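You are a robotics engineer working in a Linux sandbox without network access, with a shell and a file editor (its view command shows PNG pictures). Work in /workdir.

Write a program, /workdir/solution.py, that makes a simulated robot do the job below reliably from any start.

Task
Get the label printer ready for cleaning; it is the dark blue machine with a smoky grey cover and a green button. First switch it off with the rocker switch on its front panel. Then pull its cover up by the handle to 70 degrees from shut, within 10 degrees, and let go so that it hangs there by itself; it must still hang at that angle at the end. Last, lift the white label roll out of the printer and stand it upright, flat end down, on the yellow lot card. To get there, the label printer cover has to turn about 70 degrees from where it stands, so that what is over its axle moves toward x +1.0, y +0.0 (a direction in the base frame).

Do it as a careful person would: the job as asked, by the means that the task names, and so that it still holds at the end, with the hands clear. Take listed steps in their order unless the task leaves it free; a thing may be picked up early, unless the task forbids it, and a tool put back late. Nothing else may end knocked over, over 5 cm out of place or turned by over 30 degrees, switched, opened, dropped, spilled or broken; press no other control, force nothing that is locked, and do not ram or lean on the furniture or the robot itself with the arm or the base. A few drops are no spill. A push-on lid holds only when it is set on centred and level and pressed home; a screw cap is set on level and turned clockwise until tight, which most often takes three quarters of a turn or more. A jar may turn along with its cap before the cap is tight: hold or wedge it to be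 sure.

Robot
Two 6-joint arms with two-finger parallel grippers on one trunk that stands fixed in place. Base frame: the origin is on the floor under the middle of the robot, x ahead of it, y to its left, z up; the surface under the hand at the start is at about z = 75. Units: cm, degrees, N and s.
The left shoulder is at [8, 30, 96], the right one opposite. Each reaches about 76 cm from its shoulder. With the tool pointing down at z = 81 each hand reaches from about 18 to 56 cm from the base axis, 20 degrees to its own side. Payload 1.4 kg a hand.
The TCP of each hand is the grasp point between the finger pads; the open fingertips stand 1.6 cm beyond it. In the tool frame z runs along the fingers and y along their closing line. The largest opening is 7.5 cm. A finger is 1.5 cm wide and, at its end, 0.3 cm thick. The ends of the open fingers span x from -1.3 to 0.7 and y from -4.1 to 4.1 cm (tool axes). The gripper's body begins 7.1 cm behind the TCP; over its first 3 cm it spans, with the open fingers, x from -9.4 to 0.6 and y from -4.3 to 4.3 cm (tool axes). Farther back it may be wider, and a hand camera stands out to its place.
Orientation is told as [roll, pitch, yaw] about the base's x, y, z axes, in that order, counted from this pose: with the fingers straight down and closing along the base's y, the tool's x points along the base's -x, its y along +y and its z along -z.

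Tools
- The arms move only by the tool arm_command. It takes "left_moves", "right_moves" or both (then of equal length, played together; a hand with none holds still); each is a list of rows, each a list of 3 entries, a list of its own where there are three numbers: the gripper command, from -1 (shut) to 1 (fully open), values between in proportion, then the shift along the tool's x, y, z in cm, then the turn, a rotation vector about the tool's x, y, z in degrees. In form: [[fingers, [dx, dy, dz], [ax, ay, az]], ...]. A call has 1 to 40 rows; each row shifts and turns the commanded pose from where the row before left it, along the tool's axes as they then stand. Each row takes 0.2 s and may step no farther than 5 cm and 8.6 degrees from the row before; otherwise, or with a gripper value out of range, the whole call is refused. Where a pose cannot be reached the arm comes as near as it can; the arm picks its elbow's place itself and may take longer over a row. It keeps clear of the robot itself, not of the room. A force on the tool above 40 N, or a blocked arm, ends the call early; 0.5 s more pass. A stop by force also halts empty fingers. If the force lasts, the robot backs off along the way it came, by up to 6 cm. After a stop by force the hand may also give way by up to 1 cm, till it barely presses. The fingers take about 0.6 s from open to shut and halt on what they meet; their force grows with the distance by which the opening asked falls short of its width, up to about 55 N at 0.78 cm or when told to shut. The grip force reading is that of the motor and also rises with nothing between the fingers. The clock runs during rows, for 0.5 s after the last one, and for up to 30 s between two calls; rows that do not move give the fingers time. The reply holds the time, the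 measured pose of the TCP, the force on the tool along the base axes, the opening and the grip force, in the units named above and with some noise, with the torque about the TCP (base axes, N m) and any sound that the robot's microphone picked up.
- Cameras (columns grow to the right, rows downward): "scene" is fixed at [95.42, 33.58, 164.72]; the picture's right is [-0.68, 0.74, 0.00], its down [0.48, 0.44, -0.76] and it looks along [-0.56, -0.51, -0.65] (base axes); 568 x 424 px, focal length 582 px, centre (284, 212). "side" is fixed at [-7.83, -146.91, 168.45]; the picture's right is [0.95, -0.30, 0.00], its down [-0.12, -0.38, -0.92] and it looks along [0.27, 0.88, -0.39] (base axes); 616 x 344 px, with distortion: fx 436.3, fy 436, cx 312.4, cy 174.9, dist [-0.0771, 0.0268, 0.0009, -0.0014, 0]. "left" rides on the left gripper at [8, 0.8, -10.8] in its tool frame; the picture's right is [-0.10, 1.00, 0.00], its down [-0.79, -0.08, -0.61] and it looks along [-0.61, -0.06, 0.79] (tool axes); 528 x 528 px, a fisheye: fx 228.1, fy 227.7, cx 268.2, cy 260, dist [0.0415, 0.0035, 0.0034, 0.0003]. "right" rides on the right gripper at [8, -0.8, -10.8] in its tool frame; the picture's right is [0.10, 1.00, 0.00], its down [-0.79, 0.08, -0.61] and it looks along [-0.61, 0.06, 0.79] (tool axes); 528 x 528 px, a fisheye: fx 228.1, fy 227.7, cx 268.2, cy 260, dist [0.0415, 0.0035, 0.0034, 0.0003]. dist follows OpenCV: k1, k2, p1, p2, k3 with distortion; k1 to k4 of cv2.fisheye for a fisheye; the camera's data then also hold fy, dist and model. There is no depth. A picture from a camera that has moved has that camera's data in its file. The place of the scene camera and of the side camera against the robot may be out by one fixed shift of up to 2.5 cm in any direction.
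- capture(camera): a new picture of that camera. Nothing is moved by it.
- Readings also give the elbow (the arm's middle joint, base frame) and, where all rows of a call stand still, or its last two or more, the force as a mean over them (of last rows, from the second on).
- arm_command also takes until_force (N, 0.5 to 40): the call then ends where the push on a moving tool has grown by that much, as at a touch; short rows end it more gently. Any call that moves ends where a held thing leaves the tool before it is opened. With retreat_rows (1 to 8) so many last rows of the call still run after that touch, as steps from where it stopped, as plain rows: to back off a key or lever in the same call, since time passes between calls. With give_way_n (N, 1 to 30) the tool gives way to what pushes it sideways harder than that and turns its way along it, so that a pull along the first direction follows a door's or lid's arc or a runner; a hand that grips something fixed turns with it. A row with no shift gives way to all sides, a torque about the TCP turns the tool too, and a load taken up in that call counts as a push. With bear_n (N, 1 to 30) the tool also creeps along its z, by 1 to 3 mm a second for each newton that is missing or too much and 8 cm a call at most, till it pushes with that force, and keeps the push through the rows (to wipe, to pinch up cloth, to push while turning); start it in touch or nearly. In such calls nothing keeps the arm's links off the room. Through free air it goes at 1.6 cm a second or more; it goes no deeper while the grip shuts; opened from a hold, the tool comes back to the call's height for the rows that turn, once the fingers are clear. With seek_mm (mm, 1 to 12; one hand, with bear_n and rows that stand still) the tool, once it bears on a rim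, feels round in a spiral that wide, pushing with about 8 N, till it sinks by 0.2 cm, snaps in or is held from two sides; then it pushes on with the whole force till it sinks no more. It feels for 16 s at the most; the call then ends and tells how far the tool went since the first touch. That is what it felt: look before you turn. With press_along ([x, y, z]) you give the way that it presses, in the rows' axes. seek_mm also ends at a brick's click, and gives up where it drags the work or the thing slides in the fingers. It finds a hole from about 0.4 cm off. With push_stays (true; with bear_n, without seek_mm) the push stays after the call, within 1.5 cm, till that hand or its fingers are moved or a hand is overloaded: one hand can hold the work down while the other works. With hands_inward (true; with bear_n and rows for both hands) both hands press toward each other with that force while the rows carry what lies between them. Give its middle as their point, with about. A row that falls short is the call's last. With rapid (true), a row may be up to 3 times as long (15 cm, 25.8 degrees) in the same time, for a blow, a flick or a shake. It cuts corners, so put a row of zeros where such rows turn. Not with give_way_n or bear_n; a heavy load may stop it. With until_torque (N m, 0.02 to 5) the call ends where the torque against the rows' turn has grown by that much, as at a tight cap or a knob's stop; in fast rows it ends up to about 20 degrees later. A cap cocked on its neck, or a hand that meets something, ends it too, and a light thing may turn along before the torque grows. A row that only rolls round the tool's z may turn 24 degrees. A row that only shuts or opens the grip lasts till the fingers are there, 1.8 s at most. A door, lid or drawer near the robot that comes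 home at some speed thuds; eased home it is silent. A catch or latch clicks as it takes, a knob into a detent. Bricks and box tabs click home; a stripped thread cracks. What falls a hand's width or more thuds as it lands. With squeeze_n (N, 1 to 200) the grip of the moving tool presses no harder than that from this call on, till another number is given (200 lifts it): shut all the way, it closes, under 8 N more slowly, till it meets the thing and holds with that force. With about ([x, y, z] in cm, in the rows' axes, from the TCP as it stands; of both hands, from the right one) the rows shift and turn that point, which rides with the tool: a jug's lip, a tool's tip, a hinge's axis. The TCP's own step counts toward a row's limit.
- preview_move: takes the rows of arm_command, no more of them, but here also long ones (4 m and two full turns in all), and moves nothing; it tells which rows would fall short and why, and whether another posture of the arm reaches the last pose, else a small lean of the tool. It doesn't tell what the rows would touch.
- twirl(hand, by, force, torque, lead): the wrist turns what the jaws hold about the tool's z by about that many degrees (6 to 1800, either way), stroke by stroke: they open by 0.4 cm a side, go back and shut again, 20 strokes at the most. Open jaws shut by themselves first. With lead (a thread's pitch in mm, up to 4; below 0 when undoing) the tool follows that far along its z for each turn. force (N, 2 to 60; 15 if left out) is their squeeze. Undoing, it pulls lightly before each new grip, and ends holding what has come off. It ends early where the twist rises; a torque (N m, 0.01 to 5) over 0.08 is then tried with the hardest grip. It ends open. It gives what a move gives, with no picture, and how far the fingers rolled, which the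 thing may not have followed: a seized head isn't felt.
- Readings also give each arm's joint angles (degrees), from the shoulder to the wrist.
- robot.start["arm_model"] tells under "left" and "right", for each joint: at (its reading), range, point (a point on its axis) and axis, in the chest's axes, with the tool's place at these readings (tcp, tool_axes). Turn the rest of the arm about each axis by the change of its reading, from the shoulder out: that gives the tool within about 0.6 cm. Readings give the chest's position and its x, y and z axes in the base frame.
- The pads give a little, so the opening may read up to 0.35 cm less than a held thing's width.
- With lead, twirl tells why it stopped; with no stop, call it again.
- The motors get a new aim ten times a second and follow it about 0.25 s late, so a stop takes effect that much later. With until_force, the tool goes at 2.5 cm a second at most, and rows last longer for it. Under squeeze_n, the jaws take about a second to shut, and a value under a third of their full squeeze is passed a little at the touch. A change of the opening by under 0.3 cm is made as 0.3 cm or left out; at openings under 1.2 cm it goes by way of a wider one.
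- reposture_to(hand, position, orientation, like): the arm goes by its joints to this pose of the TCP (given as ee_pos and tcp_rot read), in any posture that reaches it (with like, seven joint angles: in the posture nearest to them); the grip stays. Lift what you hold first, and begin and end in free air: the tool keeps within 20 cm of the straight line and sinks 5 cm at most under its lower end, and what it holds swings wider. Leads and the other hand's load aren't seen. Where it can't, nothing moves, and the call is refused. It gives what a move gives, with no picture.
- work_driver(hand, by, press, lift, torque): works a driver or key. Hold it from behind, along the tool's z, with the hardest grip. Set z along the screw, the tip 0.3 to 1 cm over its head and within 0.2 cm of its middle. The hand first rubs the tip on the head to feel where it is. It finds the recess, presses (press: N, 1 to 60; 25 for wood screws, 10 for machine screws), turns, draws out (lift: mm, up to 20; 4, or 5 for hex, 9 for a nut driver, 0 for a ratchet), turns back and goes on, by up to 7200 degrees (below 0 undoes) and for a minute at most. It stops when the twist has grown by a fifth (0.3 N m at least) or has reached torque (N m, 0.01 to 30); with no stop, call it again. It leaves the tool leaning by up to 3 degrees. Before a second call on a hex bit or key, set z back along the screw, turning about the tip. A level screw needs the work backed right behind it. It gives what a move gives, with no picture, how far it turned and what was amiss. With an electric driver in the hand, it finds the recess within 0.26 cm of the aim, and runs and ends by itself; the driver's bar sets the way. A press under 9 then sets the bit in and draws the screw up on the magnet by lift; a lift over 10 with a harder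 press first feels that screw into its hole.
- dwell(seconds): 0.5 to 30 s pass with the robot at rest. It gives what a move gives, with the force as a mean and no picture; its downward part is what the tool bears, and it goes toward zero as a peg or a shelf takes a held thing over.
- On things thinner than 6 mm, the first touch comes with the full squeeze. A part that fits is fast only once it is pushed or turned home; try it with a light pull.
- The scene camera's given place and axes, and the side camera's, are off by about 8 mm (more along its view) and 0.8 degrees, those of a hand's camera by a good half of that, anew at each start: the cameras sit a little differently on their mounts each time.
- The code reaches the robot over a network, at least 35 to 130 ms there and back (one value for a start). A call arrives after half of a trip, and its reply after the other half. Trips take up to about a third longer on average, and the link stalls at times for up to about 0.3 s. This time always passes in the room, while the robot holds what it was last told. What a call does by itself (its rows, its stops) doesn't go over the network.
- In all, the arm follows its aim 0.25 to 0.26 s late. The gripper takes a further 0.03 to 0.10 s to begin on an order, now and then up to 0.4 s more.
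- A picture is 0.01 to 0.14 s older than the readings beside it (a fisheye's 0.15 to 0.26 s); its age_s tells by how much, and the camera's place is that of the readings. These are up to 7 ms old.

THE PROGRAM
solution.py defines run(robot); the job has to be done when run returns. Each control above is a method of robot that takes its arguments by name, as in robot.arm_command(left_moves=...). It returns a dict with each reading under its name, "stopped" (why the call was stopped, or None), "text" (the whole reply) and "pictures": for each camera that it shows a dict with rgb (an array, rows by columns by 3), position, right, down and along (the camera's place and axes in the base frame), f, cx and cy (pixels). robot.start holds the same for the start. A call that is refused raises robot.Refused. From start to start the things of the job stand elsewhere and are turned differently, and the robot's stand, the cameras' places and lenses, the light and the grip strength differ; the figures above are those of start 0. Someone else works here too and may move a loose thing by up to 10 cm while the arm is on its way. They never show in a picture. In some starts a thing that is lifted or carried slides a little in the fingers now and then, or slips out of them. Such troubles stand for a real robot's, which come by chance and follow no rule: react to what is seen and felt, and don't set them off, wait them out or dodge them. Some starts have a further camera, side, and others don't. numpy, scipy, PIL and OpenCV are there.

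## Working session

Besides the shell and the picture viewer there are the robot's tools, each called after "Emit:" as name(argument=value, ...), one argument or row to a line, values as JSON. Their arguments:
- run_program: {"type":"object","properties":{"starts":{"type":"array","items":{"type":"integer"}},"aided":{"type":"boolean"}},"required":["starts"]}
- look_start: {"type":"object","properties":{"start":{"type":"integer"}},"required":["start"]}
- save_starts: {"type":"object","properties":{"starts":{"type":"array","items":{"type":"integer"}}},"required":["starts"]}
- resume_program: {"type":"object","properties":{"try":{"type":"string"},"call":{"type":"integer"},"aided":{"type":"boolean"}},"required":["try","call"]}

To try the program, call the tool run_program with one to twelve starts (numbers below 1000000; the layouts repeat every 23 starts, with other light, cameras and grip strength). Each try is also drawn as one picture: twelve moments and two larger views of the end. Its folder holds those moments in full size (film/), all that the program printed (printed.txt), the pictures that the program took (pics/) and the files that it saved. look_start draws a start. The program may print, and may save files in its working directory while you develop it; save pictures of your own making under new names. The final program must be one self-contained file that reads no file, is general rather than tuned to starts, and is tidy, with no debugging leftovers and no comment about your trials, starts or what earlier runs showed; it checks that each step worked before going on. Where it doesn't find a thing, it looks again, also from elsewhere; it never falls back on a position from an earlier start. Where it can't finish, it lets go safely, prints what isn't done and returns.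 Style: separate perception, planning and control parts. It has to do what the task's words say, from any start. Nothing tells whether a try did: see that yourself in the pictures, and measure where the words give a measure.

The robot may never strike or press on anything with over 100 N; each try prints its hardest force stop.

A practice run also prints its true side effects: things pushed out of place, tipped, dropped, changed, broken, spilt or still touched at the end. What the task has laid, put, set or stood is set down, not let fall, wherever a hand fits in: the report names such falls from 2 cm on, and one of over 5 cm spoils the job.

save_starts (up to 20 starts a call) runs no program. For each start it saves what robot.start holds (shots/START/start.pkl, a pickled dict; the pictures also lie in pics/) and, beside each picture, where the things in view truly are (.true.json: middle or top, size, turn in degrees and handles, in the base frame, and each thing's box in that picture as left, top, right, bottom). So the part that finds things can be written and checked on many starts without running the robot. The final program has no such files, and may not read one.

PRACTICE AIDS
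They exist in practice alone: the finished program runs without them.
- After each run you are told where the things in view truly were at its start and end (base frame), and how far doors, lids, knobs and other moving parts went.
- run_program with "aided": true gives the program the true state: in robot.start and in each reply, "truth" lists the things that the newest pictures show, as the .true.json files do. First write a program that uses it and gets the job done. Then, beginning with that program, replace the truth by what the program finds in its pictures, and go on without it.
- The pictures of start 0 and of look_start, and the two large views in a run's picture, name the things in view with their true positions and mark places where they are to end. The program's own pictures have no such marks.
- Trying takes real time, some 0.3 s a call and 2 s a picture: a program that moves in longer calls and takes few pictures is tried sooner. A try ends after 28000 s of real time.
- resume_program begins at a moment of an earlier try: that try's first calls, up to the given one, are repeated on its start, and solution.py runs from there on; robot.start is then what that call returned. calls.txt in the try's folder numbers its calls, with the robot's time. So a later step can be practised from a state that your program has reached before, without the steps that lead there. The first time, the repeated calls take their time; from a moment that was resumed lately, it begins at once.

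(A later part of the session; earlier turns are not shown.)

```bash
cd /workdir; cat > summ.py <<'E'
import pickle, json, glob, numpy as np
for i in range(40):
    s=pickle.load(open(f'shots/{i}/start.pkl','rb'))
    T={}
    for f in glob.glob(f'shots/{i}/pics/*.true.json'):
        for t in json.load(open(f))['things']:
            T.setdefault(t['name'],t)
    sw=T.get('label printer power switch',{}); cv=T.get('label printer cover',{}); card=T.get('lot card',{})
    print(i,list(s['pictures']),'sw',sw.get('pivot'),sw.get('axis'),sw.get('now'),'cv',cv.get('pivot'),cv.get('handles'),cv.get('now'),'card',card.get('centre'),card.get('yaw'),card.get('size'))
    print('    L',s['left_ee_pos'],'R',s['right_ee_pos'],'chest',s['chest position'], 'scene',s['pictures']['scene']['position'], s['pictures']['scene']['rgb'].shape, s['pictures']['scene']['f'])
    if i<23: print('    ',[(n,t['centre']) for n,t in T.items() if 'label printer' not in n and 'switch' not in n and 'button' not in n and 'dial' not in n])
E
python3 summ.py
```

```text
0 ['scene', 'right', 'left', 'side'] sw [43.8, -6.2, 81.4] [0.0, 1.0, 0.0] 50.0 cv [73.2, -15.0, 91.7] [[51.4, -15.0, 94.9]] -0.0 card [24.0, -12.0, 75.0] -85.0 [12.7, 7.6, 0.1]
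    L [39.82, 30.07, 88.54] R [39.66, -29.67, 88.42] chest [0.01, 0.01, 96.01] scene [ 95.42  33.58 164.72] (424, 568, 3) 582.5
     [('lot card', [24.0, -12.0, 75.0]), ('pre-inked stamp', [30.0, -26.0, 78.9]), ('packing list', [27.0, 15.0, 75.0]), ('sample pouch', [27.0, 47.0, 75.2]), ('check weigher pan', [60.5, -53.0, 86.8]), ('date coder arm', [65.0, 19.0, 105.8]), ('pouch sealer arm', [62.4, 60.0, 96.4]), ('weighing cup', [82.0, -31.5, 79.0])]
1 ['scene', 'right', 'left', 'side'] sw [48.8, -1.2, 81.4] [0.0, 1.0, 0.0] 50.0 cv [78.2, -10.0, 91.7] [[56.4, -10.0, 94.9]] -0.0 card [29.0, -7.0, 75.0] -85.0 [12.7, 7.6, 0.1]
    L [39.66, 29.76, 88.54] R [39.82, -30.27, 88.46] chest [0.0, -0.0, 95.99] scene [ 85.49  43.11 169.58] (424, 568, 3) 582.5
     [('lot card', [29.0, -7.0, 75.0]), ('pre-inked stamp', [35.0, -21.0, 78.9]), ('packing list', [32.0, 20.0, 75.0]), ('sample pouch', [32.0, 52.0, 75.2]), ('check weigher pan', [65.5, -48.0, 86.8]), ('date coder arm', [70.0, 24.0, 105.8])]
2 ['scene', 'right', 'left', 'side'] sw [48.8, -11.2, 81.4] [0.0, 1.0, 0.0] 50.0 cv [78.2, -20.0, 91.7] [[56.4, -20.0, 94.9]] -0.0 card [29.0, -17.0, 75.0] -85.0 [12.7, 7.6, 0.1]
    L [39.84, 29.72, 88.45] R [39.51, -29.91, 88.44] chest [0.0, -0.01, 95.98] scene [110.39 -27.44 158.87] (424, 568, 3) 574.9
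     [('lot card', [29.0, -17.0, 75.0]), ('pre-inked stamp', [35.0, -31.0, 78.9]), ('sample pouch', [32.0, 42.0, 75.2]), ('packing list', [32.0, 10.0, 75.0]), ('date coder arm', [70.0, 14.0, 105.8]), ('pouch sealer arm', [67.4, 55.0, 96.4]), ('check weigher pan', [65.5, -58.0, 86.8])]
3 ['scene', 'right', 'left', 'side'] sw [48.8, -1.2, 81.4] [0.0, 1.0, 0.0] 50.0 cv [78.2, -10.0, 91.7] [[56.4, -10.0, 94.9]] -0.0 card [29.0, -7.0, 75.0] -85.0 [12.7, 7.6, 0.1]
    L [39.39, 30.29, 88.83] R [39.7, -30.05, 88.4] chest [-0.01, 0.0, 96.0] scene [ 43.2   66.67 166.42] (424, 568, 3) 582.5
     [('lot card', [29.0, -7.0, 75.0]), ('pre-inked stamp', [35.0, -21.0, 78.9]), ('packing list', [32.0, 20.0, 75.0]), ('sample pouch', [32.0, 52.0, 75.2]), ('check weigher pan', [65.5, -48.0, 86.8]), ('date coder arm', [70.0, 24.0, 105.8])]
4 ['scene', 'right', 'left', 'side'] sw [43.8, -11.2, 81.4] [0.0, 1.0, 0.0] 50.0 cv [73.2, -20.0, 91.7] [[51.4, -20.0, 94.9]] -0.0 card [24.0, -17.0, 75.0] -85.0 [12.7, 7.6, 0.1]
    L [39.7, 30.27, 88.53] R [39.61, -29.91, 88.44] chest [-0.0, 0.0, 96.01] scene [-16.7  -29.49 177.25] (424, 568, 3) 401.8
     [('lot card', [24.0, -17.0, 75.0]), ('pre-inked stamp', [30.0, -31.0, 78.9]), ('sample pouch', [27.0, 42.0, 75.2]), ('packing list', [27.0, 10.0, 75.0]), ('pouch sealer arm', [62.4, 55.0, 96.4]), ('date coder arm', [65.0, 14.0, 105.8]), ('check weigher pan', [60.5, -58.0, 86.8])]
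5 ['scene', 'right', 'left', 'side'] sw [48.8, -1.2, 81.4] [0.0, 1.0, 0.0] 50.0 cv [78.2, -10.0, 91.7] [[56.4, -10.0, 94.9]] -0.0 card [29.0, -7.0, 75.0] -85.0 [12.7, 7.6, 0.1]
    L [39.75, 30.11, 88.47] R [39.77, -29.87, 88.41] chest [-0.0, -0.0, 96.03] scene [ 87.02  63.31 202.62] (424, 568, 3) 582.5
     [('lot card', [29.0, -7.0, 75.0]), ('pre-inked stamp', [35.0, -21.0, 78.9]), ('packing list', [32.0, 20.0, 75.0]), ('sample pouch', [32.0, 52.0, 75.2]), ('check weigher pan', [65.5, -48.0, 86.8]), ('date coder arm', [70.0, 24.0, 105.8])]
6 ['scene', 'right', 'left', 'side'] sw [48.8, -1.2, 81.4] [0.0, 1.0, 0.0] 50.0 cv [78.2, -10.0, 91.7] [[56.4, -10.0, 94.9]] -0.0 card [29.0, -7.0, 75.0] -85.0 [12.7, 7.6, 0.1]
    L [39.79, 30.0, 88.58] R [39.79, -29.75, 88.42] chest [0.01, -0.0, 95.99] scene [ 94.6  -14.29 175.35] (424, 568, 3) 579.7
     [('lot card', [29.0, -7.0, 75.0]), ('pre-inked stamp', [35.0, -21.0, 78.9]), ('packing list', [32.0, 20.0, 75.0]), ('sample pouch', [32.0, 52.0, 75.2]), ('check weigher pan', [65.5, -48.0, 86.8]), ('date coder arm', [70.0, 24.0, 105.8])]
7 ['scene', 'right', 'left', 'side'] sw [48.8, -1.2, 81.4] [0.0, 1.0, 0.0] 50.0 cv [78.2, -10.0, 91.7] [[56.4, -10.0, 94.9]] -0.0 card [29.0, -7.0, 75.0] -85.0 [12.7, 7.6, 0.1]
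    L [39.73, 30.29, 88.52] R [39.78, -29.81, 88.44] chest [-0.01, -0.03, 96.0] scene [109.94 -23.18 156.06] (424, 568, 3) 495.0
     [('lot card', [29.0, -7.0, 75.0]), ('pre-inked stamp', [35.0, -21.0, 78.9]), ('packing list', [32.0, 20.0, 75.0]), ('sample pouch', [32.0, 52.0, 75.2]), ('check weigher pan', [65.5, -48.0, 86.8]), ('date coder arm', [70.0, 24.0, 105.8])]
8 ['scene', 'right', 'left', 'side'] sw [48.8, -6.2, 81.4] [0.0, 1.0, 0.0] 50.0 cv [78.2, -15.0, 91.7] [[56.4, -15.0, 94.9]] -0.0 card [29.0, -12.0, 75.0] -85.0 [12.7, 7.6, 0.1]
    L [39.83, 29.96, 88.54] R [39.71, -30.02, 88.45] chest [0.01, -0.01, 95.98] scene [ -4.51  72.83 199.28] (424, 568, 3) 570.7
     [('lot card', [29.0, -12.0, 75.0]), ('pre-inked stamp', [35.0, -26.0, 78.9]), ('packing list', [32.0, 15.0, 75.0]), ('sample pouch', [32.0, 47.0, 75.2]), ('check weigher pan', [65.5, -53.0, 86.8]), ('date coder arm', [70.0, 19.0, 105.8]), ('pouch sealer arm', [67.4, 60.0, 96.4])]
9 ['scene', 'right', 'left', 'side'] sw [48.8, -1.2, 81.4] [0.0, 1.0, 0.0] 50.0 cv [78.2, -10.0, 91.7] [[56.4, -10.0, 94.9]] -0.0 card [29.0, -7.0, 75.0] -85.0 [12.7, 7.6, 0.1]
    L [39.76, 29.94, 88.55] R [39.64, -30.28, 88.43] chest [0.0, 0.01, 96.0] scene [ 72.23 -51.92 171.21] (424, 568, 3) 565.0
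     [('lot card', [29.0, -7.0, 75.0]), ('pre-inked stamp', [35.0, -21.0, 78.9]), ('packing list', [32.0, 20.0, 75.0]), ('sample pouch', [32.0, 52.0, 75.2]), ('check weigher pan', [65.5, -48.0, 86.8]), ('date coder arm', [70.0, 24.0, 105.8])]
10 ['scene', 'right', 'left', 'side'] sw [48.8, 3.8, 81.4] [0.0, 1.0, 0.0] 50.0 cv [78.2, -5.0, 91.7] [[56.4, -5.0, 94.9]] -0.0 card [29.0, -2.0, 75.0] -85.0 [12.7, 7.6, 0.1]
    L [40.0, 30.09, 88.54] R [39.77, -30.33, 88.46] chest [-0.01, -0.02, 96.0] scene [ 90.27   5.75 178.84] (424, 568, 3) 582.5
     [('lot card', [29.0, -2.0, 75.0]), ('packing list', [32.0, 25.0, 75.0]), ('pre-inked stamp', [35.0, -16.0, 78.9]), ('check weigher pan', [65.5, -43.0, 86.8]), ('sample pouch', [32.0, 57.0, 75.2]), ('date coder arm', [70.0, 29.0, 105.8])]
11 ['scene', 'right', 'left', 'side'] sw [43.8, -6.2, 81.4] [0.0, 1.0, 0.0] 50.0 cv [73.2, -15.0, 91.7] [[51.4, -15.0, 94.9]] -0.0 card [24.0, -12.0, 75.0] -85.0 [12.7, 7.6, 0.1]
    L [39.85, 29.77, 88.59] R [39.4, -30.27, 88.46] chest [0.0, 0.01, 96.01] scene [ 82.21 -28.19 178.19] (424, 568, 3) 575.7
     [('lot card', [24.0, -12.0, 75.0]), ('pre-inked stamp', [30.0, -26.0, 78.9]), ('packing list', [27.0, 15.0, 75.0]), ('sample pouch', [27.0, 47.0, 75.2]), ('check weigher pan', [60.5, -53.0, 86.8]), ('date coder arm', [65.0, 19.0, 105.8]), ('pouch sealer arm', [62.4, 60.0, 96.4])]
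12 ['scene', 'right', 'left', 'side'] sw [48.8, -1.2, 81.4] [0.0, 1.0, 0.0] 50.0 cv [78.2, -10.0, 91.7] [[56.4, -10.0, 94.9]] -0.0 card [29.0, -7.0, 75.0] -85.0 [12.7, 7.6, 0.1]
    L [39.86, 29.75, 88.56] R [39.62, -30.25, 88.44] chest [0.0, -0.02, 95.99] scene [ 99.96  -8.92 171.54] (424, 568, 3) 582.5
     [('lot card', [29.0, -7.0, 75.0]), ('pre-inked stamp', [35.0, -21.0, 78.9]), ('packing list', [32.0, 20.0, 75.0]), ('sample pouch', [32.0, 52.0, 75.2]), ('check weigher pan', [65.5, -48.0, 86.8]), ('date coder arm', [70.0, 24.0, 105.8])]
13 ['scene', 'right', 'left', 'side'] sw [48.8, -1.2, 81.4] [0.0, 1.0, 0.0] 50.0 cv [78.2, -10.0, 91.7] [[56.4, -10.0, 94.9]] -0.0 card [29.0, -7.0, 75.0] -85.0 [12.7, 7.6, 0.1]
    L [39.68, 29.99, 88.56] R [39.78, -30.33, 88.42] chest [0.02, -0.01, 95.98] scene [ -2.68 -42.08 173.82] (424, 568, 3) 449.6
     [('lot card', [29.0, -7.0, 75.0]), ('pre-inked stamp', [35.0, -21.0, 78.9]), ('packing list', [32.0, 20.0, 75.0]), ('sample pouch', [32.0, 52.0, 75.2]), ('check weigher pan', [65.5, -48.0, 86.8]), ('date coder arm', [70.0, 24.0, 105.8])]
14 ['scene', 'right', 'left', 'side'] sw [48.8, -1.2, 81.4] [0.0, 1.0, 0.0] 50.0 cv [78.2, -10.0, 91.7] [[56.4, -10.0, 94.9]] -0.0 card [29.0, -7.0, 75.0] -85.0 [12.7, 7.6, 0.1]
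    L [39.34, 30.29, 88.85] R [39.79, -30.02, 88.44] chest [0.0, 0.0, 96.0] scene [104.55 -11.48 166.54] (424, 568, 3) 582.5
     [('lot card', [29.0, -7.0, 75.0]), ('pre-inked stamp', [35.0, -21.0, 78.9]), ('packing list', [32.0, 20.0, 75.0]), ('sample pouch', [32.0, 52.0, 75.2]), ('check weigher pan', [65.5, -48.0, 86.8]), ('date coder arm', [70.0, 24.0, 105.8])]
15 ['scene', 'right', 'left', 'side'] sw [48.8, -1.2, 81.4] [0.0, 1.0, 0.0] 50.0 cv [78.2, -10.0, 91.7] [[56.4, -10.0, 94.9]] -0.0 card [29.0, -7.0, 75.0] -85.0 [12.7, 7.6, 0.1]
    L [39.78, 29.71, 88.58] R [39.39, -30.03, 88.46] chest [0.01, 0.0, 96.01] scene [ 15.38  47.53 178.6 ] (424, 568, 3) 417.3
     [('lot card', [29.0, -7.0, 75.0]), ('pre-inked stamp', [35.0, -21.0, 78.9]), ('packing list', [32.0, 20.0, 75.0]), ('sample pouch', [32.0, 52.0, 75.2]), ('check weigher pan', [65.5, -48.0, 86.8]), ('date coder arm', [70.0, 24.0, 105.8])]
16 ['scene', 'right', 'left', 'side'] sw [48.8, -1.2, 81.4] [0.0, 1.0, 0.0] 50.0 cv [78.2, -10.0, 91.7] [[56.4, -10.0, 94.9]] -0.0 card [29.0, -7.0, 75.0] -85.0 [12.7, 7.6, 0.1]
    L [39.71, 29.9, 88.55] R [39.41, -30.06, 88.44] chest [0.0, -0.0, 95.99] scene [-10.19 -37.9  170.01] (424, 568, 3) 420.1
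     [('lot card', [29.0, -7.0, 75.0]), ('pre-inked stamp', [35.0, -21.0, 78.9]), ('packing list', [32.0, 20.0, 75.0]), ('sample pouch', [32.0, 52.0, 75.2]), ('check weigher pan', [65.5, -48.0, 86.8]), ('date coder arm', [70.0, 24.0, 105.8])]
17 ['scene', 'right', 'left', 'side'] sw [48.8, -1.2, 81.4] [0.0, 1.0, 0.0] 50.0 cv [78.2, -10.0, 91.7] [[56.4, -10.0, 94.9]] -0.0 card [29.0, -7.0, 75.0] -85.0 [12.7, 7.6, 0.1]
    L [39.81, 30.01, 88.51] R [39.72, -30.12, 88.42] chest [-0.0, -0.02, 95.99] scene [102.47  39.73 155.65] (424, 568, 3) 582.5
     [('lot card', [29.0, -7.0, 75.0]), ('pre-inked stamp', [35.0, -21.0, 78.9]), ('packing list', [32.0, 20.0, 75.0]), ('sample pouch', [32.0, 52.0, 75.2]), ('check weigher pan', [65.5, -48.0, 86.8]), ('date coder arm', [70.0, 24.0, 105.8])]
18 ['scene', 'right', 'left', 'side'] sw [43.8, -11.2, 81.4] [0.0, 1.0, 0.0] 50.0 cv [73.2, -20.0, 91.7] [[51.4, -20.0, 94.9]] -0.0 card [24.0, -17.0, 75.0] -85.0 [12.7, 7.6, 0.1]
    L [39.84, 30.29, 88.6] R [39.75, -29.93, 88.47] chest [-0.0, 0.0, 96.0] scene [102.01 -18.06 166.91] (424, 568, 3) 582.5
     [('lot card', [24.0, -17.0, 75.0]), ('pre-inked stamp', [30.0, -31.0, 78.9]), ('sample pouch', [27.0, 42.0, 75.2]), ('packing list', [27.0, 10.0, 75.0]), ('pouch sealer arm', [62.4, 55.0, 96.4]), ('date coder arm', [65.0, 14.0, 105.8]), ('check weigher pan', [60.5, -58.0, 86.8]), ('weighing cup', [82.0, -36.5, 79.0])]
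19 ['scene', 'right', 'left', 'side'] sw [48.8, -1.2, 81.4] [0.0, 1.0, 0.0] 50.0 cv [78.2, -10.0, 91.7] [[56.4, -10.0, 94.9]] -0.0 card [29.0, -7.0, 75.0] -85.0 [12.7, 7.6, 0.1]
    L [39.71, 30.07, 88.5] R [39.63, -30.24, 88.44] chest [0.01, 0.01, 96.0] scene [102.87   1.05 169.31] (424, 568, 3) 582.5
     [('lot card', [29.0, -7.0, 75.0]), ('pre-inked stamp', [35.0, -21.0, 78.9]), ('packing list', [32.0, 20.0, 75.0]), ('sample pouch', [32.0, 52.0, 75.2]), ('check weigher pan', [65.5, -48.0, 86.8]), ('date coder arm', [70.0, 24.0, 105.8])]
20 ['scene', 'right', 'left', 'side'] sw [48.8, -1.2, 81.4] [0.0, 1.0, 0.0] 50.0 cv [78.2, -10.0, 91.7] [[56.4, -10.0, 94.9]] -0.0 card [29.0, -7.0, 75.0] -85.0 [12.7, 7.6, 0.1]
    L [39.79, 29.72, 88.54] R [39.77, -30.09, 88.42] chest [-0.0, -0.0, 96.0] scene [-25.63 -56.98 196.64] (424, 568, 3) 582.5
     [('lot card', [29.0, -7.0, 75.0]), ('pre-inked stamp', [35.0, -21.0, 78.9]), ('packing list', [32.0, 20.0, 75.0]), ('sample pouch', [32.0, 52.0, 75.2]), ('check weigher pan', [65.5, -48.0, 86.8]), ('date coder arm', [70.0, 24.0, 105.8])]
21 ['scene', 'right', 'left', 'side'] sw [48.8, -1.2, 81.4] [0.0, 1.0, 0.0] 50.0 cv [78.2, -10.0, 91.7] [[56.4, -10.0, 94.9]] -0.0 card [29.0, -7.0, 75.0] -85.0 [12.7, 7.6, 0.1]
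    L [39.9, 30.27, 88.57] R [39.73, -29.98, 88.44] chest [0.02, -0.02, 95.99] scene [ 57.55  52.02 177.28] (424, 568, 3) 574.0
     [('lot card', [29.0, -7.0, 75.0]), ('pre-inked stamp', [35.0, -21.0, 78.9]), ('packing list', [32.0, 20.0, 75.0]), ('sample pouch', [32.0, 52.0, 75.2]), ('check weigher pan', [65.5, -48.0, 86.8]), ('date coder arm', [70.0, 24.0, 105.8])]
22 ['scene', 'right', 'left', 'side'] sw [48.8, -1.2, 81.4] [0.0, 1.0, 0.0] 50.0 cv [78.2, -10.0, 91.7] [[56.4, -10.0, 94.9]] -0.0 card [29.0, -7.0, 75.0] -85.0 [12.7, 7.6, 0.1]
    L [39.68, 29.93, 88.53] R [39.74, -29.84, 88.42] chest [0.01, -0.0, 96.0] scene [ -3.34 -44.92 171.42] (424, 568, 3) 459.0
     [('lot card', [29.0, -7.0, 75.0]), ('pre-inked stamp', [35.0, -21.0, 78.9]), ('packing list', [32.0, 20.0, 75.0]), ('sample pouch', [32.0, 52.0, 75.2]), ('check weigher pan', [65.5, -48.0, 86.8]), ('date coder arm', [70.0, 24.0, 105.8])]
23 ['scene', 'right', 'left', 'side'] sw [43.8, -6.2, 81.4] [0.0, 1.0, 0.0] 50.0 cv [73.2, -15.0, 91.7] [[51.4, -15.0, 94.9]] -0.0 card [24.0, -12.0, 75.0] -85.0 [12.7, 7.6, 0.1]
    L [39.76, 30.31, 88.52] R [39.67, -29.68, 88.41] chest [0.01, 0.0, 96.01] scene [9.8170e+01 1.3000e-01 1.7108e+02] (424, 568, 3) 582.5
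24 ['scene', 'right', 'left', 'side'] sw [48.8, -1.2, 81.4] [0.0, 1.0, 0.0] 50.0 cv [78.2, -10.0, 91.7] [[56.4, -10.0, 94.9]] -0.0 card [29.0, -7.0, 75.0] -85.0 [12.7, 7.6, 0.1]
    L [39.71, 30.24, 88.56] R [39.83, -29.91, 88.44] chest [0.01, -0.01, 96.0] scene [108.79 -22.25 158.08] (424, 568, 3) 565.8
25 ['scene', 'right', 'left', 'side'] sw [48.8, -11.2, 81.4] [0.0, 1.0, 0.0] 50.0 cv [78.2, -20.0, 91.7] [[56.4, -20.0, 94.9]] -0.0 card [29.0, -17.0, 75.0] -85.0 [12.7, 7.6, 0.1]
    L [39.86, 30.14, 88.64] R [39.61, -30.03, 88.52] chest [0.0, 0.0, 96.01] scene [ 23.72  52.77 180.7 ] (424, 568, 3) 403.4
26 ['scene', 'right', 'left', 'side'] sw [48.8, -1.2, 81.4] [0.0, 1.0, 0.0] 50.0 cv [78.2, -10.0, 91.7] [[56.4, -10.0, 94.9]] -0.0 card [29.0, -7.0, 75.0] -85.0 [12.7, 7.6, 0.1]
    L [39.4, 30.0, 88.71] R [39.7, -30.2, 88.44] chest [-0.01, 0.0, 96.0] scene [ -0.68 -40.86 175.76] (424, 568, 3) 444.2
27 ['scene', 'right', 'left', 'side'] sw [43.8, -11.2, 81.4] [0.0, 1.0, 0.0] 50.0 cv [73.2, -20.0, 91.7] [[51.4, -20.0, 94.9]] -0.0 card [24.0, -17.0, 75.0] -85.0 [12.7, 7.6, 0.1]
    L [39.71, 29.98, 88.52] R [39.59, -29.9, 88.43] chest [0.0, 0.0, 95.99] scene [112.99 -46.89 195.08] (424, 568, 3) 582.5
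28 ['scene', 'right', 'left', 'side'] sw [48.8, -1.2, 81.4] [0.0, 1.0, 0.0] 50.0 cv [78.2, -10.0, 91.7] [[56.4, -10.0, 94.9]] -0.0 card [29.0, -7.0, 75.0] -85.0 [12.7, 7.6, 0.1]
    L [39.81, 29.88, 88.51] R [39.75, -29.92, 88.43] chest [0.0, 0.0, 96.0] scene [111.6   15.59 156.61] (424, 568, 3) 582.5
29 ['scene', 'right', 'left', 'side'] sw [48.8, -1.2, 81.4] [0.0, 1.0, 0.0] 50.0 cv [78.2, -10.0, 91.7] [[56.4, -10.0, 94.9]] -0.0 card [29.0, -7.0, 75.0] -85.0 [12.7, 7.6, 0.1]
    L [39.78, 30.01, 88.54] R [39.76, -30.27, 88.45] chest [0.0, -0.01, 95.99] scene [ 96.1  -21.44 172.17] (424, 568, 3) 582.3
30 ['scene', 'right', 'left', 'side'] sw [48.8, -1.2, 81.4] [0.0, 1.0, 0.0] 50.0 cv [78.2, -10.0, 91.7] [[56.4, -10.0, 94.9]] -0.0 card [29.0, -7.0, 75.0] -85.0 [12.7, 7.6, 0.1]
    L [39.72, 30.28, 88.53] R [39.78, -29.8, 88.43] chest [-0.0, -0.0, 96.0] scene [ 82.6  -55.41 161.63] (424, 568, 3) 513.6
31 ['scene', 'right', 'left', 'side'] sw [48.8, -6.2, 81.4] [0.0, 1.0, 0.0] 50.0 cv [78.2, -15.0, 91.7] [[56.4, -15.0, 94.9]] -0.0 card [29.0, -12.0, 75.0] -85.0 [12.7, 7.6, 0.1]
    L [39.79, 30.31, 88.55] R [39.75, -29.98, 88.41] chest [-0.01, -0.01, 96.01] scene [ 12.63  51.48 176.62] (424, 568, 3) 406.9
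32 ['scene', 'right', 'left', 'side'] sw [48.8, -1.2, 81.4] [0.0, 1.0, 0.0] 50.0 cv [78.2, -10.0, 91.7] [[56.4, -10.0, 94.9]] -0.0 card [29.0, -7.0, 75.0] -85.0 [12.7, 7.6, 0.1]
    L [39.72, 30.12, 88.49] R [39.6, -30.06, 88.42] chest [0.01, -0.0, 95.99] scene [ 81.89 -57.9  159.34] (424, 568, 3) 495.0
33 ['scene', 'right', 'left', 'side'] sw [48.8, 3.8, 81.4] [0.0, 1.0, 0.0] 50.0 cv [78.2, -5.0, 91.7] [[56.4, -5.0, 94.9]] -0.0 card [29.0, -2.0, 75.0] -85.0 [12.7, 7.6, 0.1]
    L [39.98, 29.91, 88.56] R [39.78, -29.68, 88.44] chest [-0.01, -0.01, 96.0] scene [ 94.07  21.18 173.  ] (424, 568, 3) 582.5
34 ['scene', 'right', 'left', 'side'] sw [43.8, -6.2, 81.4] [0.0, 1.0, 0.0] 50.0 cv [73.2, -15.0, 91.7] [[51.4, -15.0, 94.9]] -0.0 card [24.0, -12.0, 75.0] -85.0 [12.7, 7.6, 0.1]
    L [39.89, 30.09, 88.56] R [39.41, -30.1, 88.47] chest [0.0, -0.01, 96.02] scene [102.77 -27.2  159.38] (424, 568, 3) 569.3
35 ['scene', 'right', 'left', 'side'] sw [48.8, -1.2, 81.4] [0.0, 1.0, 0.0] 50.0 cv [78.2, -10.0, 91.7] [[56.4, -10.0, 94.9]] -0.0 card [29.0, -7.0, 75.0] -85.0 [12.7, 7.6, 0.1]
    L [39.88, 30.04, 88.54] R [39.59, -29.8, 88.45] chest [-0.01, 0.01, 95.99] scene [106.12  24.48 160.73] (424, 568, 3) 582.5
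36 ['scene', 'right', 'left', 'side'] sw [48.8, -1.2, 81.4] [0.0, 1.0, 0.0] 50.0 cv [78.2, -10.0, 91.7] [[56.4, -10.0, 94.9]] -0.0 card [29.0, -7.0, 75.0] -85.0 [12.7, 7.6, 0.1]
    L [39.69, 29.97, 88.51] R [39.78, -30.35, 88.43] chest [-0.0, 0.0, 96.02] scene [-17.26 -54.13 203.68] (424, 568, 3) 582.5
37 ['scene', 'right', 'left', 'side'] sw [48.8, -1.2, 81.4] [0.0, 1.0, 0.0] 50.0 cv [78.2, -10.0, 91.7] [[56.4, -10.0, 94.9]] -0.0 card [29.0, -7.0, 75.0] -85.0 [12.7, 7.6, 0.1]
    L [39.34, 30.0, 88.86] R [39.77, -30.26, 88.42] chest [0.0, -0.01, 95.99] scene [-20.43 -56.1  200.62] (424, 568, 3) 582.5
38 ['scene', 'right', 'left', 'side'] sw [48.8, -1.2, 81.4] [0.0, 1.0, 0.0] 50.0 cv [78.2, -10.0, 91.7] [[56.4, -10.0, 94.9]] -0.0 card [29.0, -7.0, 75.0] -85.0 [12.7, 7.6, 0.1]
    L [39.8, 29.72, 88.58] R [39.4, -30.03, 88.46] chest [-0.0, 0.01, 96.0] scene [ -3.85  57.01 208.62] (424, 568, 3) 582.5
39 ['scene', 'right', 'left', 'side'] sw [48.8, -1.2, 81.4] [0.0, 1.0, 0.0] 50.0 cv [78.2, -10.0, 91.7] [[56.4, -10.0, 94.9]] -0.0 card [29.0, -7.0, 75.0] -85.0 [12.7, 7.6, 0.1]
    L [39.71, 30.08, 88.49] R [39.45, -29.89, 88.44] chest [-0.01, -0.01, 96.01] scene [103.21  39.66 154.94] (424, 568, 3) 582.5
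```

```bash
cd /workdir; mkdir -p v; cat > mont.py <<'E'
import sys, cv2, numpy as np
def mont(files, cols, out, scale=1.0, labels=None):
    ims=[cv2.imread(f) if isinstance(f,str) else f for f in files]
    h=max(i.shape[0] for i in ims); w=max(i.shape[1] for i in ims)
    rows=(len(ims)+cols-1)//cols
    M=np.zeros((rows*h,cols*w,3),np.uint8)
    for k,i in enumerate(ims):
        i=i.copy()
        if labels: cv2.putText(i,str(labels[k]),(5,22),0,0.7,(0,255,255),2)
        M[k//cols*h:k//cols*h+i.shape[0],k%cols*w:k%cols*w+i.shape[1]]=i
    if scale!=1: M=cv2.resize(M,None,fx=scale,fy=scale,interpolation=cv2.INTER_AREA if scale<1 else cv2.INTER_CUBIC)
    cv2.imwrite(out,M)
if __name__=='__main__':
    mont(sys.argv[4:],int(sys.argv[2]),sys.argv[1],float(sys.argv[3]),[f.split('/')[-1][:-4] for f in sys.argv[4:]])
E
python3 -c "
from mont import *
mont([f'shots/{i}/pics/000_scene.png' for i in range(12)],3,'v/a.png',1,list(range(12)))
mont([f'shots/{i}/pics/000_right.png' for i in [0,1,2,4,8,10]],3,'v/b.png',1,[0,1,2,4,8,10])
"
```

```text
(no output)
```

View /workdir/v/a.png

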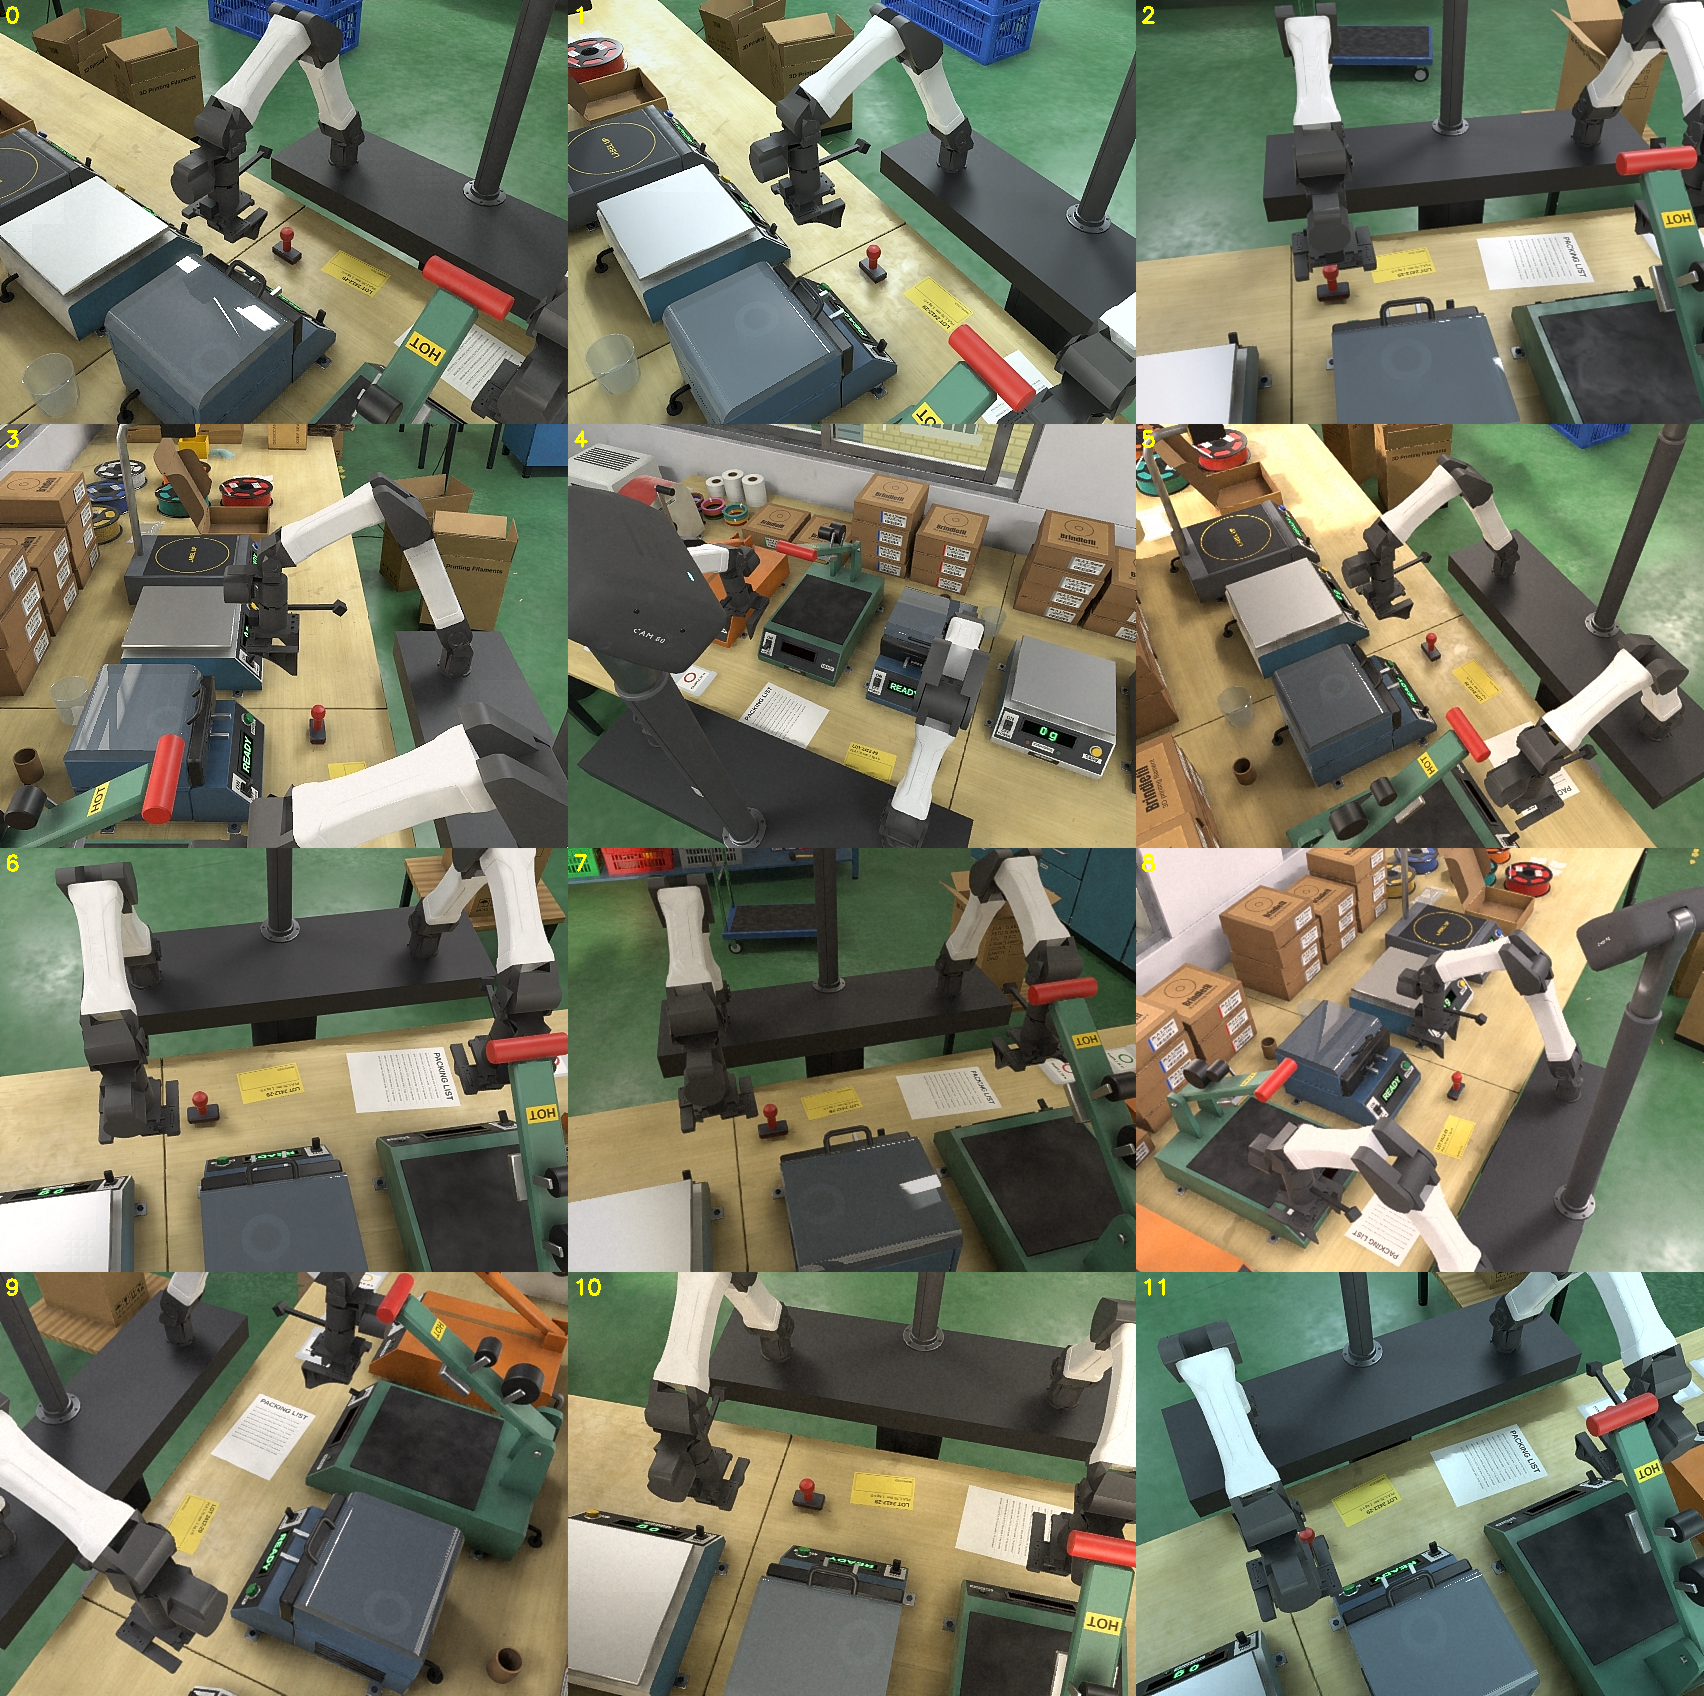

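View /workdir/v/b.png

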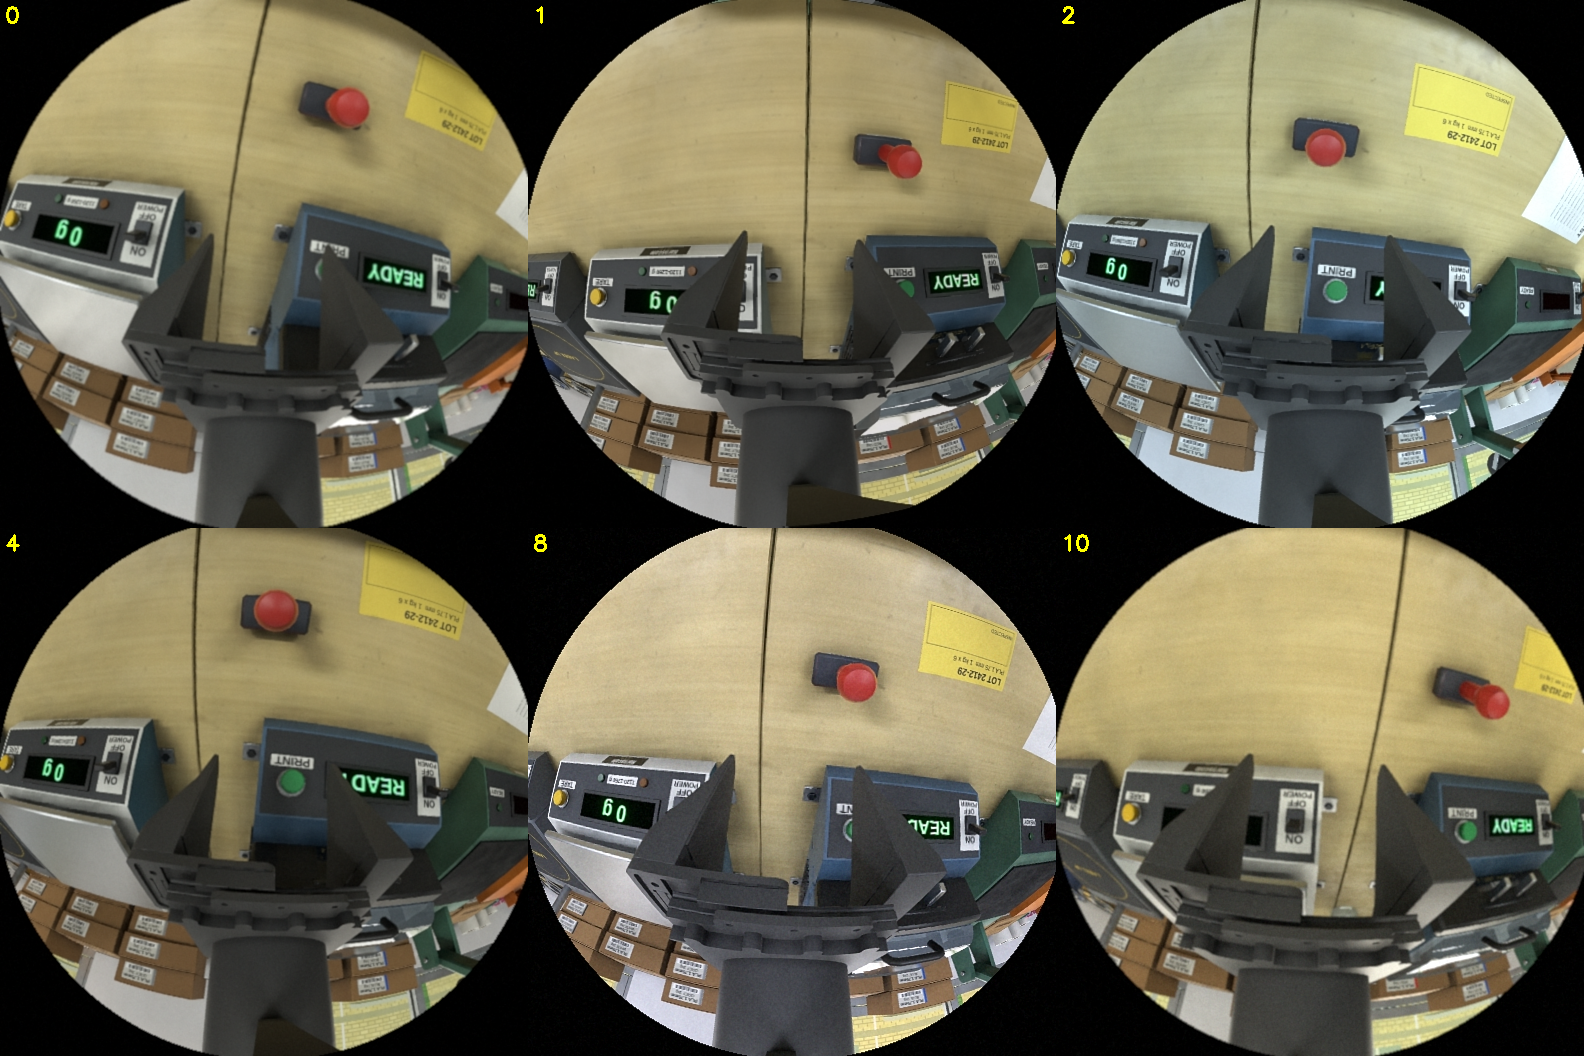

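```bash
cd /workdir; cat > lib0.py <<'E'
import numpy as np, pickle, cv2, time
from scipy.spatial.transform import Rotation as Rot
R0=np.diag([-1.,1.,-1.])
def rpy2R(r): return Rot.from_euler('xyz',r,degrees=True).as_matrix()@R0
def R2rpy(R): return Rot.from_matrix(R@R0.T).as_euler('xyz',degrees=True)
def rv(v): return Rot.from_rotvec(np.asarray(v,float),degrees=True).as_matrix()
def rvof(R): return Rot.from_matrix(R).as_rotvec(degrees=True)
def unit(v): v=np.asarray(v,float); return v/np.linalg.norm(v)
class Kin:
    def __init__(s,start,hand):
        m=start['arm_model'][hand]
        s.idx=[i for i in range(7) if np.linalg.norm(m['axis'][i])>0.5]
        c=np.array(start['chest position'])
        s.at=np.array(m['at'])[s.idx]; s.rng=np.array(m['range'])[s.idx]
        s.pt=np.array(m['point'])[s.idx]+c; s.ax=np.array([unit(m['axis'][i]) for i in s.idx])
        s.tcp=np.array(m['tcp'])+c
        s.R=Rot.from_matrix(np.array(m['tool_axes']).T).as_matrix()
    def fk(s,q,full=False):
        R=np.eye(3); t=np.zeros(3); P=[];A=[]
        for k in range(6):
            P.append(R@s.pt[k]+t); A.append(R@s.ax[k])
            Rk=cv2.Rodrigues(s.ax[k]*np.radians(q[k]-s.at[k]))[0]
            t=t+R@(s.pt[k]-Rk@s.pt[k]); R=R@Rk
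        if full: return R@s.tcp+t,R@s.R,np.array(P),np.array(A)
        return R@s.tcp+t,R@s.R
    def ik(s,p,R,q0=None,n=60):
        q=s.at.copy() if q0 is None else np.array(q0,float)
        for _ in range(n):
            pp,RR,P,A=s.fk(q,True)
            e=np.r_[p-pp,20*cv2.Rodrigues(R@RR.T)[0].ravel()]
            if np.linalg.norm(e)<1e-3: break
            J=np.r_[np.cross(A,pp-P).T,20*A.T]
            dq=np.degrees(np.linalg.solve(J.T@J+0.5*np.eye(6),J.T@e))
            dq*=min(1,20/max(1e-9,np.abs(dq).max()))
            q=np.clip(q+dq,s.rng[:,0],s.rng[:,1])
        return q,np.linalg.norm(e)
E
cat > k1.py <<'E'
from lib0 import *
np.set_printoptions(precision=1,suppress=True,linewidth=150)
s=pickle.load(open('shots/0/start.pkl','rb')); K=Kin(s,'right')
def pose(el,yaw,roll):
    return rv([0,0,yaw])@rv([0,-(90-el),0])@R0@rv([0,0,roll])
for py in [-20,-10,-5]:
  for ang in [0,35,70,75]:
    a=np.radians(8.35+ang); p=np.array([78.2-22.03*np.cos(a),py,91.7+22.03*np.sin(a)])
    for yaw in [0,15]:
      for roll in [-90,90]:
        ok=[]
        for el in range(-40,91,5):
            q,e=K.ik(p,pose(el,yaw,roll),[0,40,60,0,90,roll])
            if e<0.05: ok.append(el)
        print(py,ang,p,yaw,roll,(min(ok),max(ok)) if ok else None)
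E
python3 k1.py
```

```text
-20 0 [ 56.4 -20.   94.9] 0 -90 (-5, 75)
-20 0 [ 56.4 -20.   94.9] 0 90 (0, 80)
-20 0 [ 56.4 -20.   94.9] 15 -90 (0, 80)
-20 0 [ 56.4 -20.   94.9] 15 90 (-5, 80)
-20 35 [ 62.2 -20.  106.8] 0 -90 (-25, 50)
-20 35 [ 62.2 -20.  106.8] 0 90 (-20, 55)
-20 35 [ 62.2 -20.  106.8] 15 -90 (-20, 55)
-20 35 [ 62.2 -20.  106.8] 15 90 (-20, 50)
-20 70 [ 73.8 -20.  113.3] 0 -90 (-40, 15)
-20 70 [ 73.8 -20.  113.3] 0 90 (-40, 20)
-20 70 [ 73.8 -20.  113.3] 15 -90 (-40, 20)
-20 70 [ 73.8 -20.  113.3] 15 90 (-40, 20)
-20 75 [ 75.6 -20.  113.6] 0 -90 (-40, 10)
-20 75 [ 75.6 -20.  113.6] 0 90 (-40, 15)
-20 75 [ 75.6 -20.  113.6] 15 -90 (-40, 15)
-20 75 [ 75.6 -20.  113.6] 15 90 (-40, 10)
-10 0 [ 56.4 -10.   94.9] 0 -90 (-10, 70)
-10 0 [ 56.4 -10.   94.9] 0 90 (-5, 75)
-10 0 [ 56.4 -10.   94.9] 15 -90 (-5, 70)
-10 0 [ 56.4 -10.   94.9] 15 90 (-5, 75)
-10 35 [ 62.2 -10.  106.8] 0 -90 (-25, 40)
-10 35 [ 62.2 -10.  106.8] 0 90 (-25, 50)
-10 35 [ 62.2 -10.  106.8] 15 -90 (-25, 45)
-10 35 [ 62.2 -10.  106.8] 15 90 (-25, 50)
-10 70 [ 73.8 -10.  113.3] 0 -90 (-35, 5)
-10 70 [ 73.8 -10.  113.3] 0 90 (-40, 15)
-10 70 [ 73.8 -10.  113.3] 15 -90 (-40, 15)
-10 70 [ 73.8 -10.  113.3] 15 90 (-40, 15)
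-10 75 [ 75.6 -10.  113.6] 0 -90 (-20, -5)
-10 75 [ 75.6 -10.  113.6] 0 90 (-40, 10)
-10 75 [ 75.6 -10.  113.6] 15 -90 (-35, 5)
-10 75 [ 75.6 -10.  113.6] 15 90 (-35, 10)
-5 0 [56.4 -5.  94.9] 0 -90 (-10, 60)
-5 0 [56.4 -5.  94.9] 0 90 (-5, 70)
-5 0 [56.4 -5.  94.9] 15 -90 (-10, 65)
-5 0 [56.4 -5.  94.9] 15 90 (-5, 70)
-5 35 [ 62.2  -5.  106.8] 0 -90 (-30, 35)
-5 35 [ 62.2  -5.  106.8] 0 90 (-25, 45)
-5 35 [ 62.2  -5.  106.8] 15 -90 (-30, 40)
-5 35 [ 62.2  -5.  106.8] 15 90 (-25, 45)
-5 70 [ 73.8  -5.  113.3] 0 -90 (-15, -10)
-5 70 [ 73.8  -5.  113.3] 0 90 (-40, 10)
-5 70 [ 73.8  -5.  113.3] 15 -90 (-35, 5)
-5 70 [ 73.8  -5.  113.3] 15 90 (-40, 10)
-5 75 [ 75.6  -5.  113.6] 0 -90 None
-5 75 [ 75.6  -5.  113.6] 0 90 (-30, 5)
-5 75 [ 75.6  -5.  113.6] 15 -90 (-25, -5)
-5 75 [ 75.6  -5.  113.6] 15 90 (-30, 0)
```

```bash
cd /workdir; cat > lib1.py <<'E'
def pose(el,yaw=0,roll=0):
    return rv([0,0,yaw])@rv([0,-(90-el),0])@R0@rv([0,0,roll])
class Arm:
    def __init__(s,robot,hand='right'):
        s.r=robot; s.h=hand; s.last=robot.start; s.g=1.0; s.log=[]
        s.cp,s.cR=s.meas()
    def meas(s):
        return np.array(s.last[s.h+'_ee_pos'],float), rpy2R(s.last[s.h+'_tcp_rot'])
    def rows(s,way,g,step=3.0,turn=7.0):
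        rows=[]; p,R=s.cp,s.cR
        for P,Q in way:
            P=np.array(P,float); w=rvof(R.T@Q)
            n=max(1,int(np.ceil(max(np.linalg.norm(P-p)/step,np.linalg.norm(w)/turn))))
            d=(P-p)/n
            for k in range(n):
                rows.append([g,(R.T@d).tolist(),(w/n).tolist()]); R=R@rv(w/n); p=p+d
        return rows,p,R
    def go(s,way,g=None,step=3.0,turn=7.0,hold=0,**kw):
        if g is not None: s.g=g
        rows,p,R=s.rows(way,s.g,step,turn)
        rows+=[[s.g,[0,0,0],[0,0,0]]]*hold
        for i in range(0,len(rows),40):
            s.last=s.r.arm_command(**{s.h+'_moves':rows[i:i+40]},**kw)
            if s.last['stopped']: break
        s.cp,s.cR=p,R
        s.show()
        return s.last
    def show(s):
        L=s.last; mp,mR=s.meas()
        print('t',L['clock'],'cmd',s.cp.round(2),'meas',mp.round(2),'dp',(mp-s.cp).round(2),'dR',rvof(mR@s.cR.T).round(1),'F',L[s.h+'_wrist_force'],'w',L[s.h+'_gripper_width'],L[s.h+'_gripper_force'],'q',L[s.h+'_joint angles'],'stop',L['stopped'],'pics',list(L.get('pictures',{})))
        extra=[l for l in L['text'].split('\n') if not l.startswith(('left_','right_','chest','clock'))]
        if extra: print('   ',extra)
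    def cap(s,cam=None,tag=''):
        r=s.r.capture(camera=cam or s.h)
        s.log.append((tag,r)); pickle.dump(s.log,open('log.pkl','wb'))
        return r
def truth(r):
    T={}
    t=r.get('truth')
    if isinstance(t,dict): t=t.get('things',t)
    for x in t: T[x['name']]=x
    return T
E
cat > e1.py <<'E'
def run(robot):
    print(robot.start['truth'])
    T=truth(robot.start); piv=np.array(T['label printer cover']['pivot']); X,Y=piv[0],piv[1]
    a=Arm(robot)
    a.go([([36,-30,100],pose(90))])
    print(a.last['text'])
    a.go([([X-42,Y,100],pose(90))]); r=a.cap(); print(r['text']); print(r.keys())
    a.go([([X-36,Y,92],pose(90))]); a.cap()
    a.go([([X-36,Y+8,90],pose(90))]); a.cap()
    a.go([([X-36,Y,104],pose(70))]); a.cap()
    a.go([([X-32,Y,108],pose(45))]); a.cap()
    a.go([([X-32,Y,100],pose(30))]); a.cap()
    a.go([([X-32,Y,100],pose(30,0,90))]); a.cap()
    a.go([([X-28,Y,96],pose(10,0,90))]); a.cap(); a.cap('scene'); a.cap('side')
    a.go([([X-32,Y,102],pose(30,0,0)),([X-32,Y,102],pose(30,0,-90))]); a.cap()
    a.go([([X-28,Y,96],pose(10,0,-90))]); a.cap(); a.cap('scene'); a.cap('side')
E
cat lib0.py lib1.py e1.py > solution.py
```

```text
(no output)
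```

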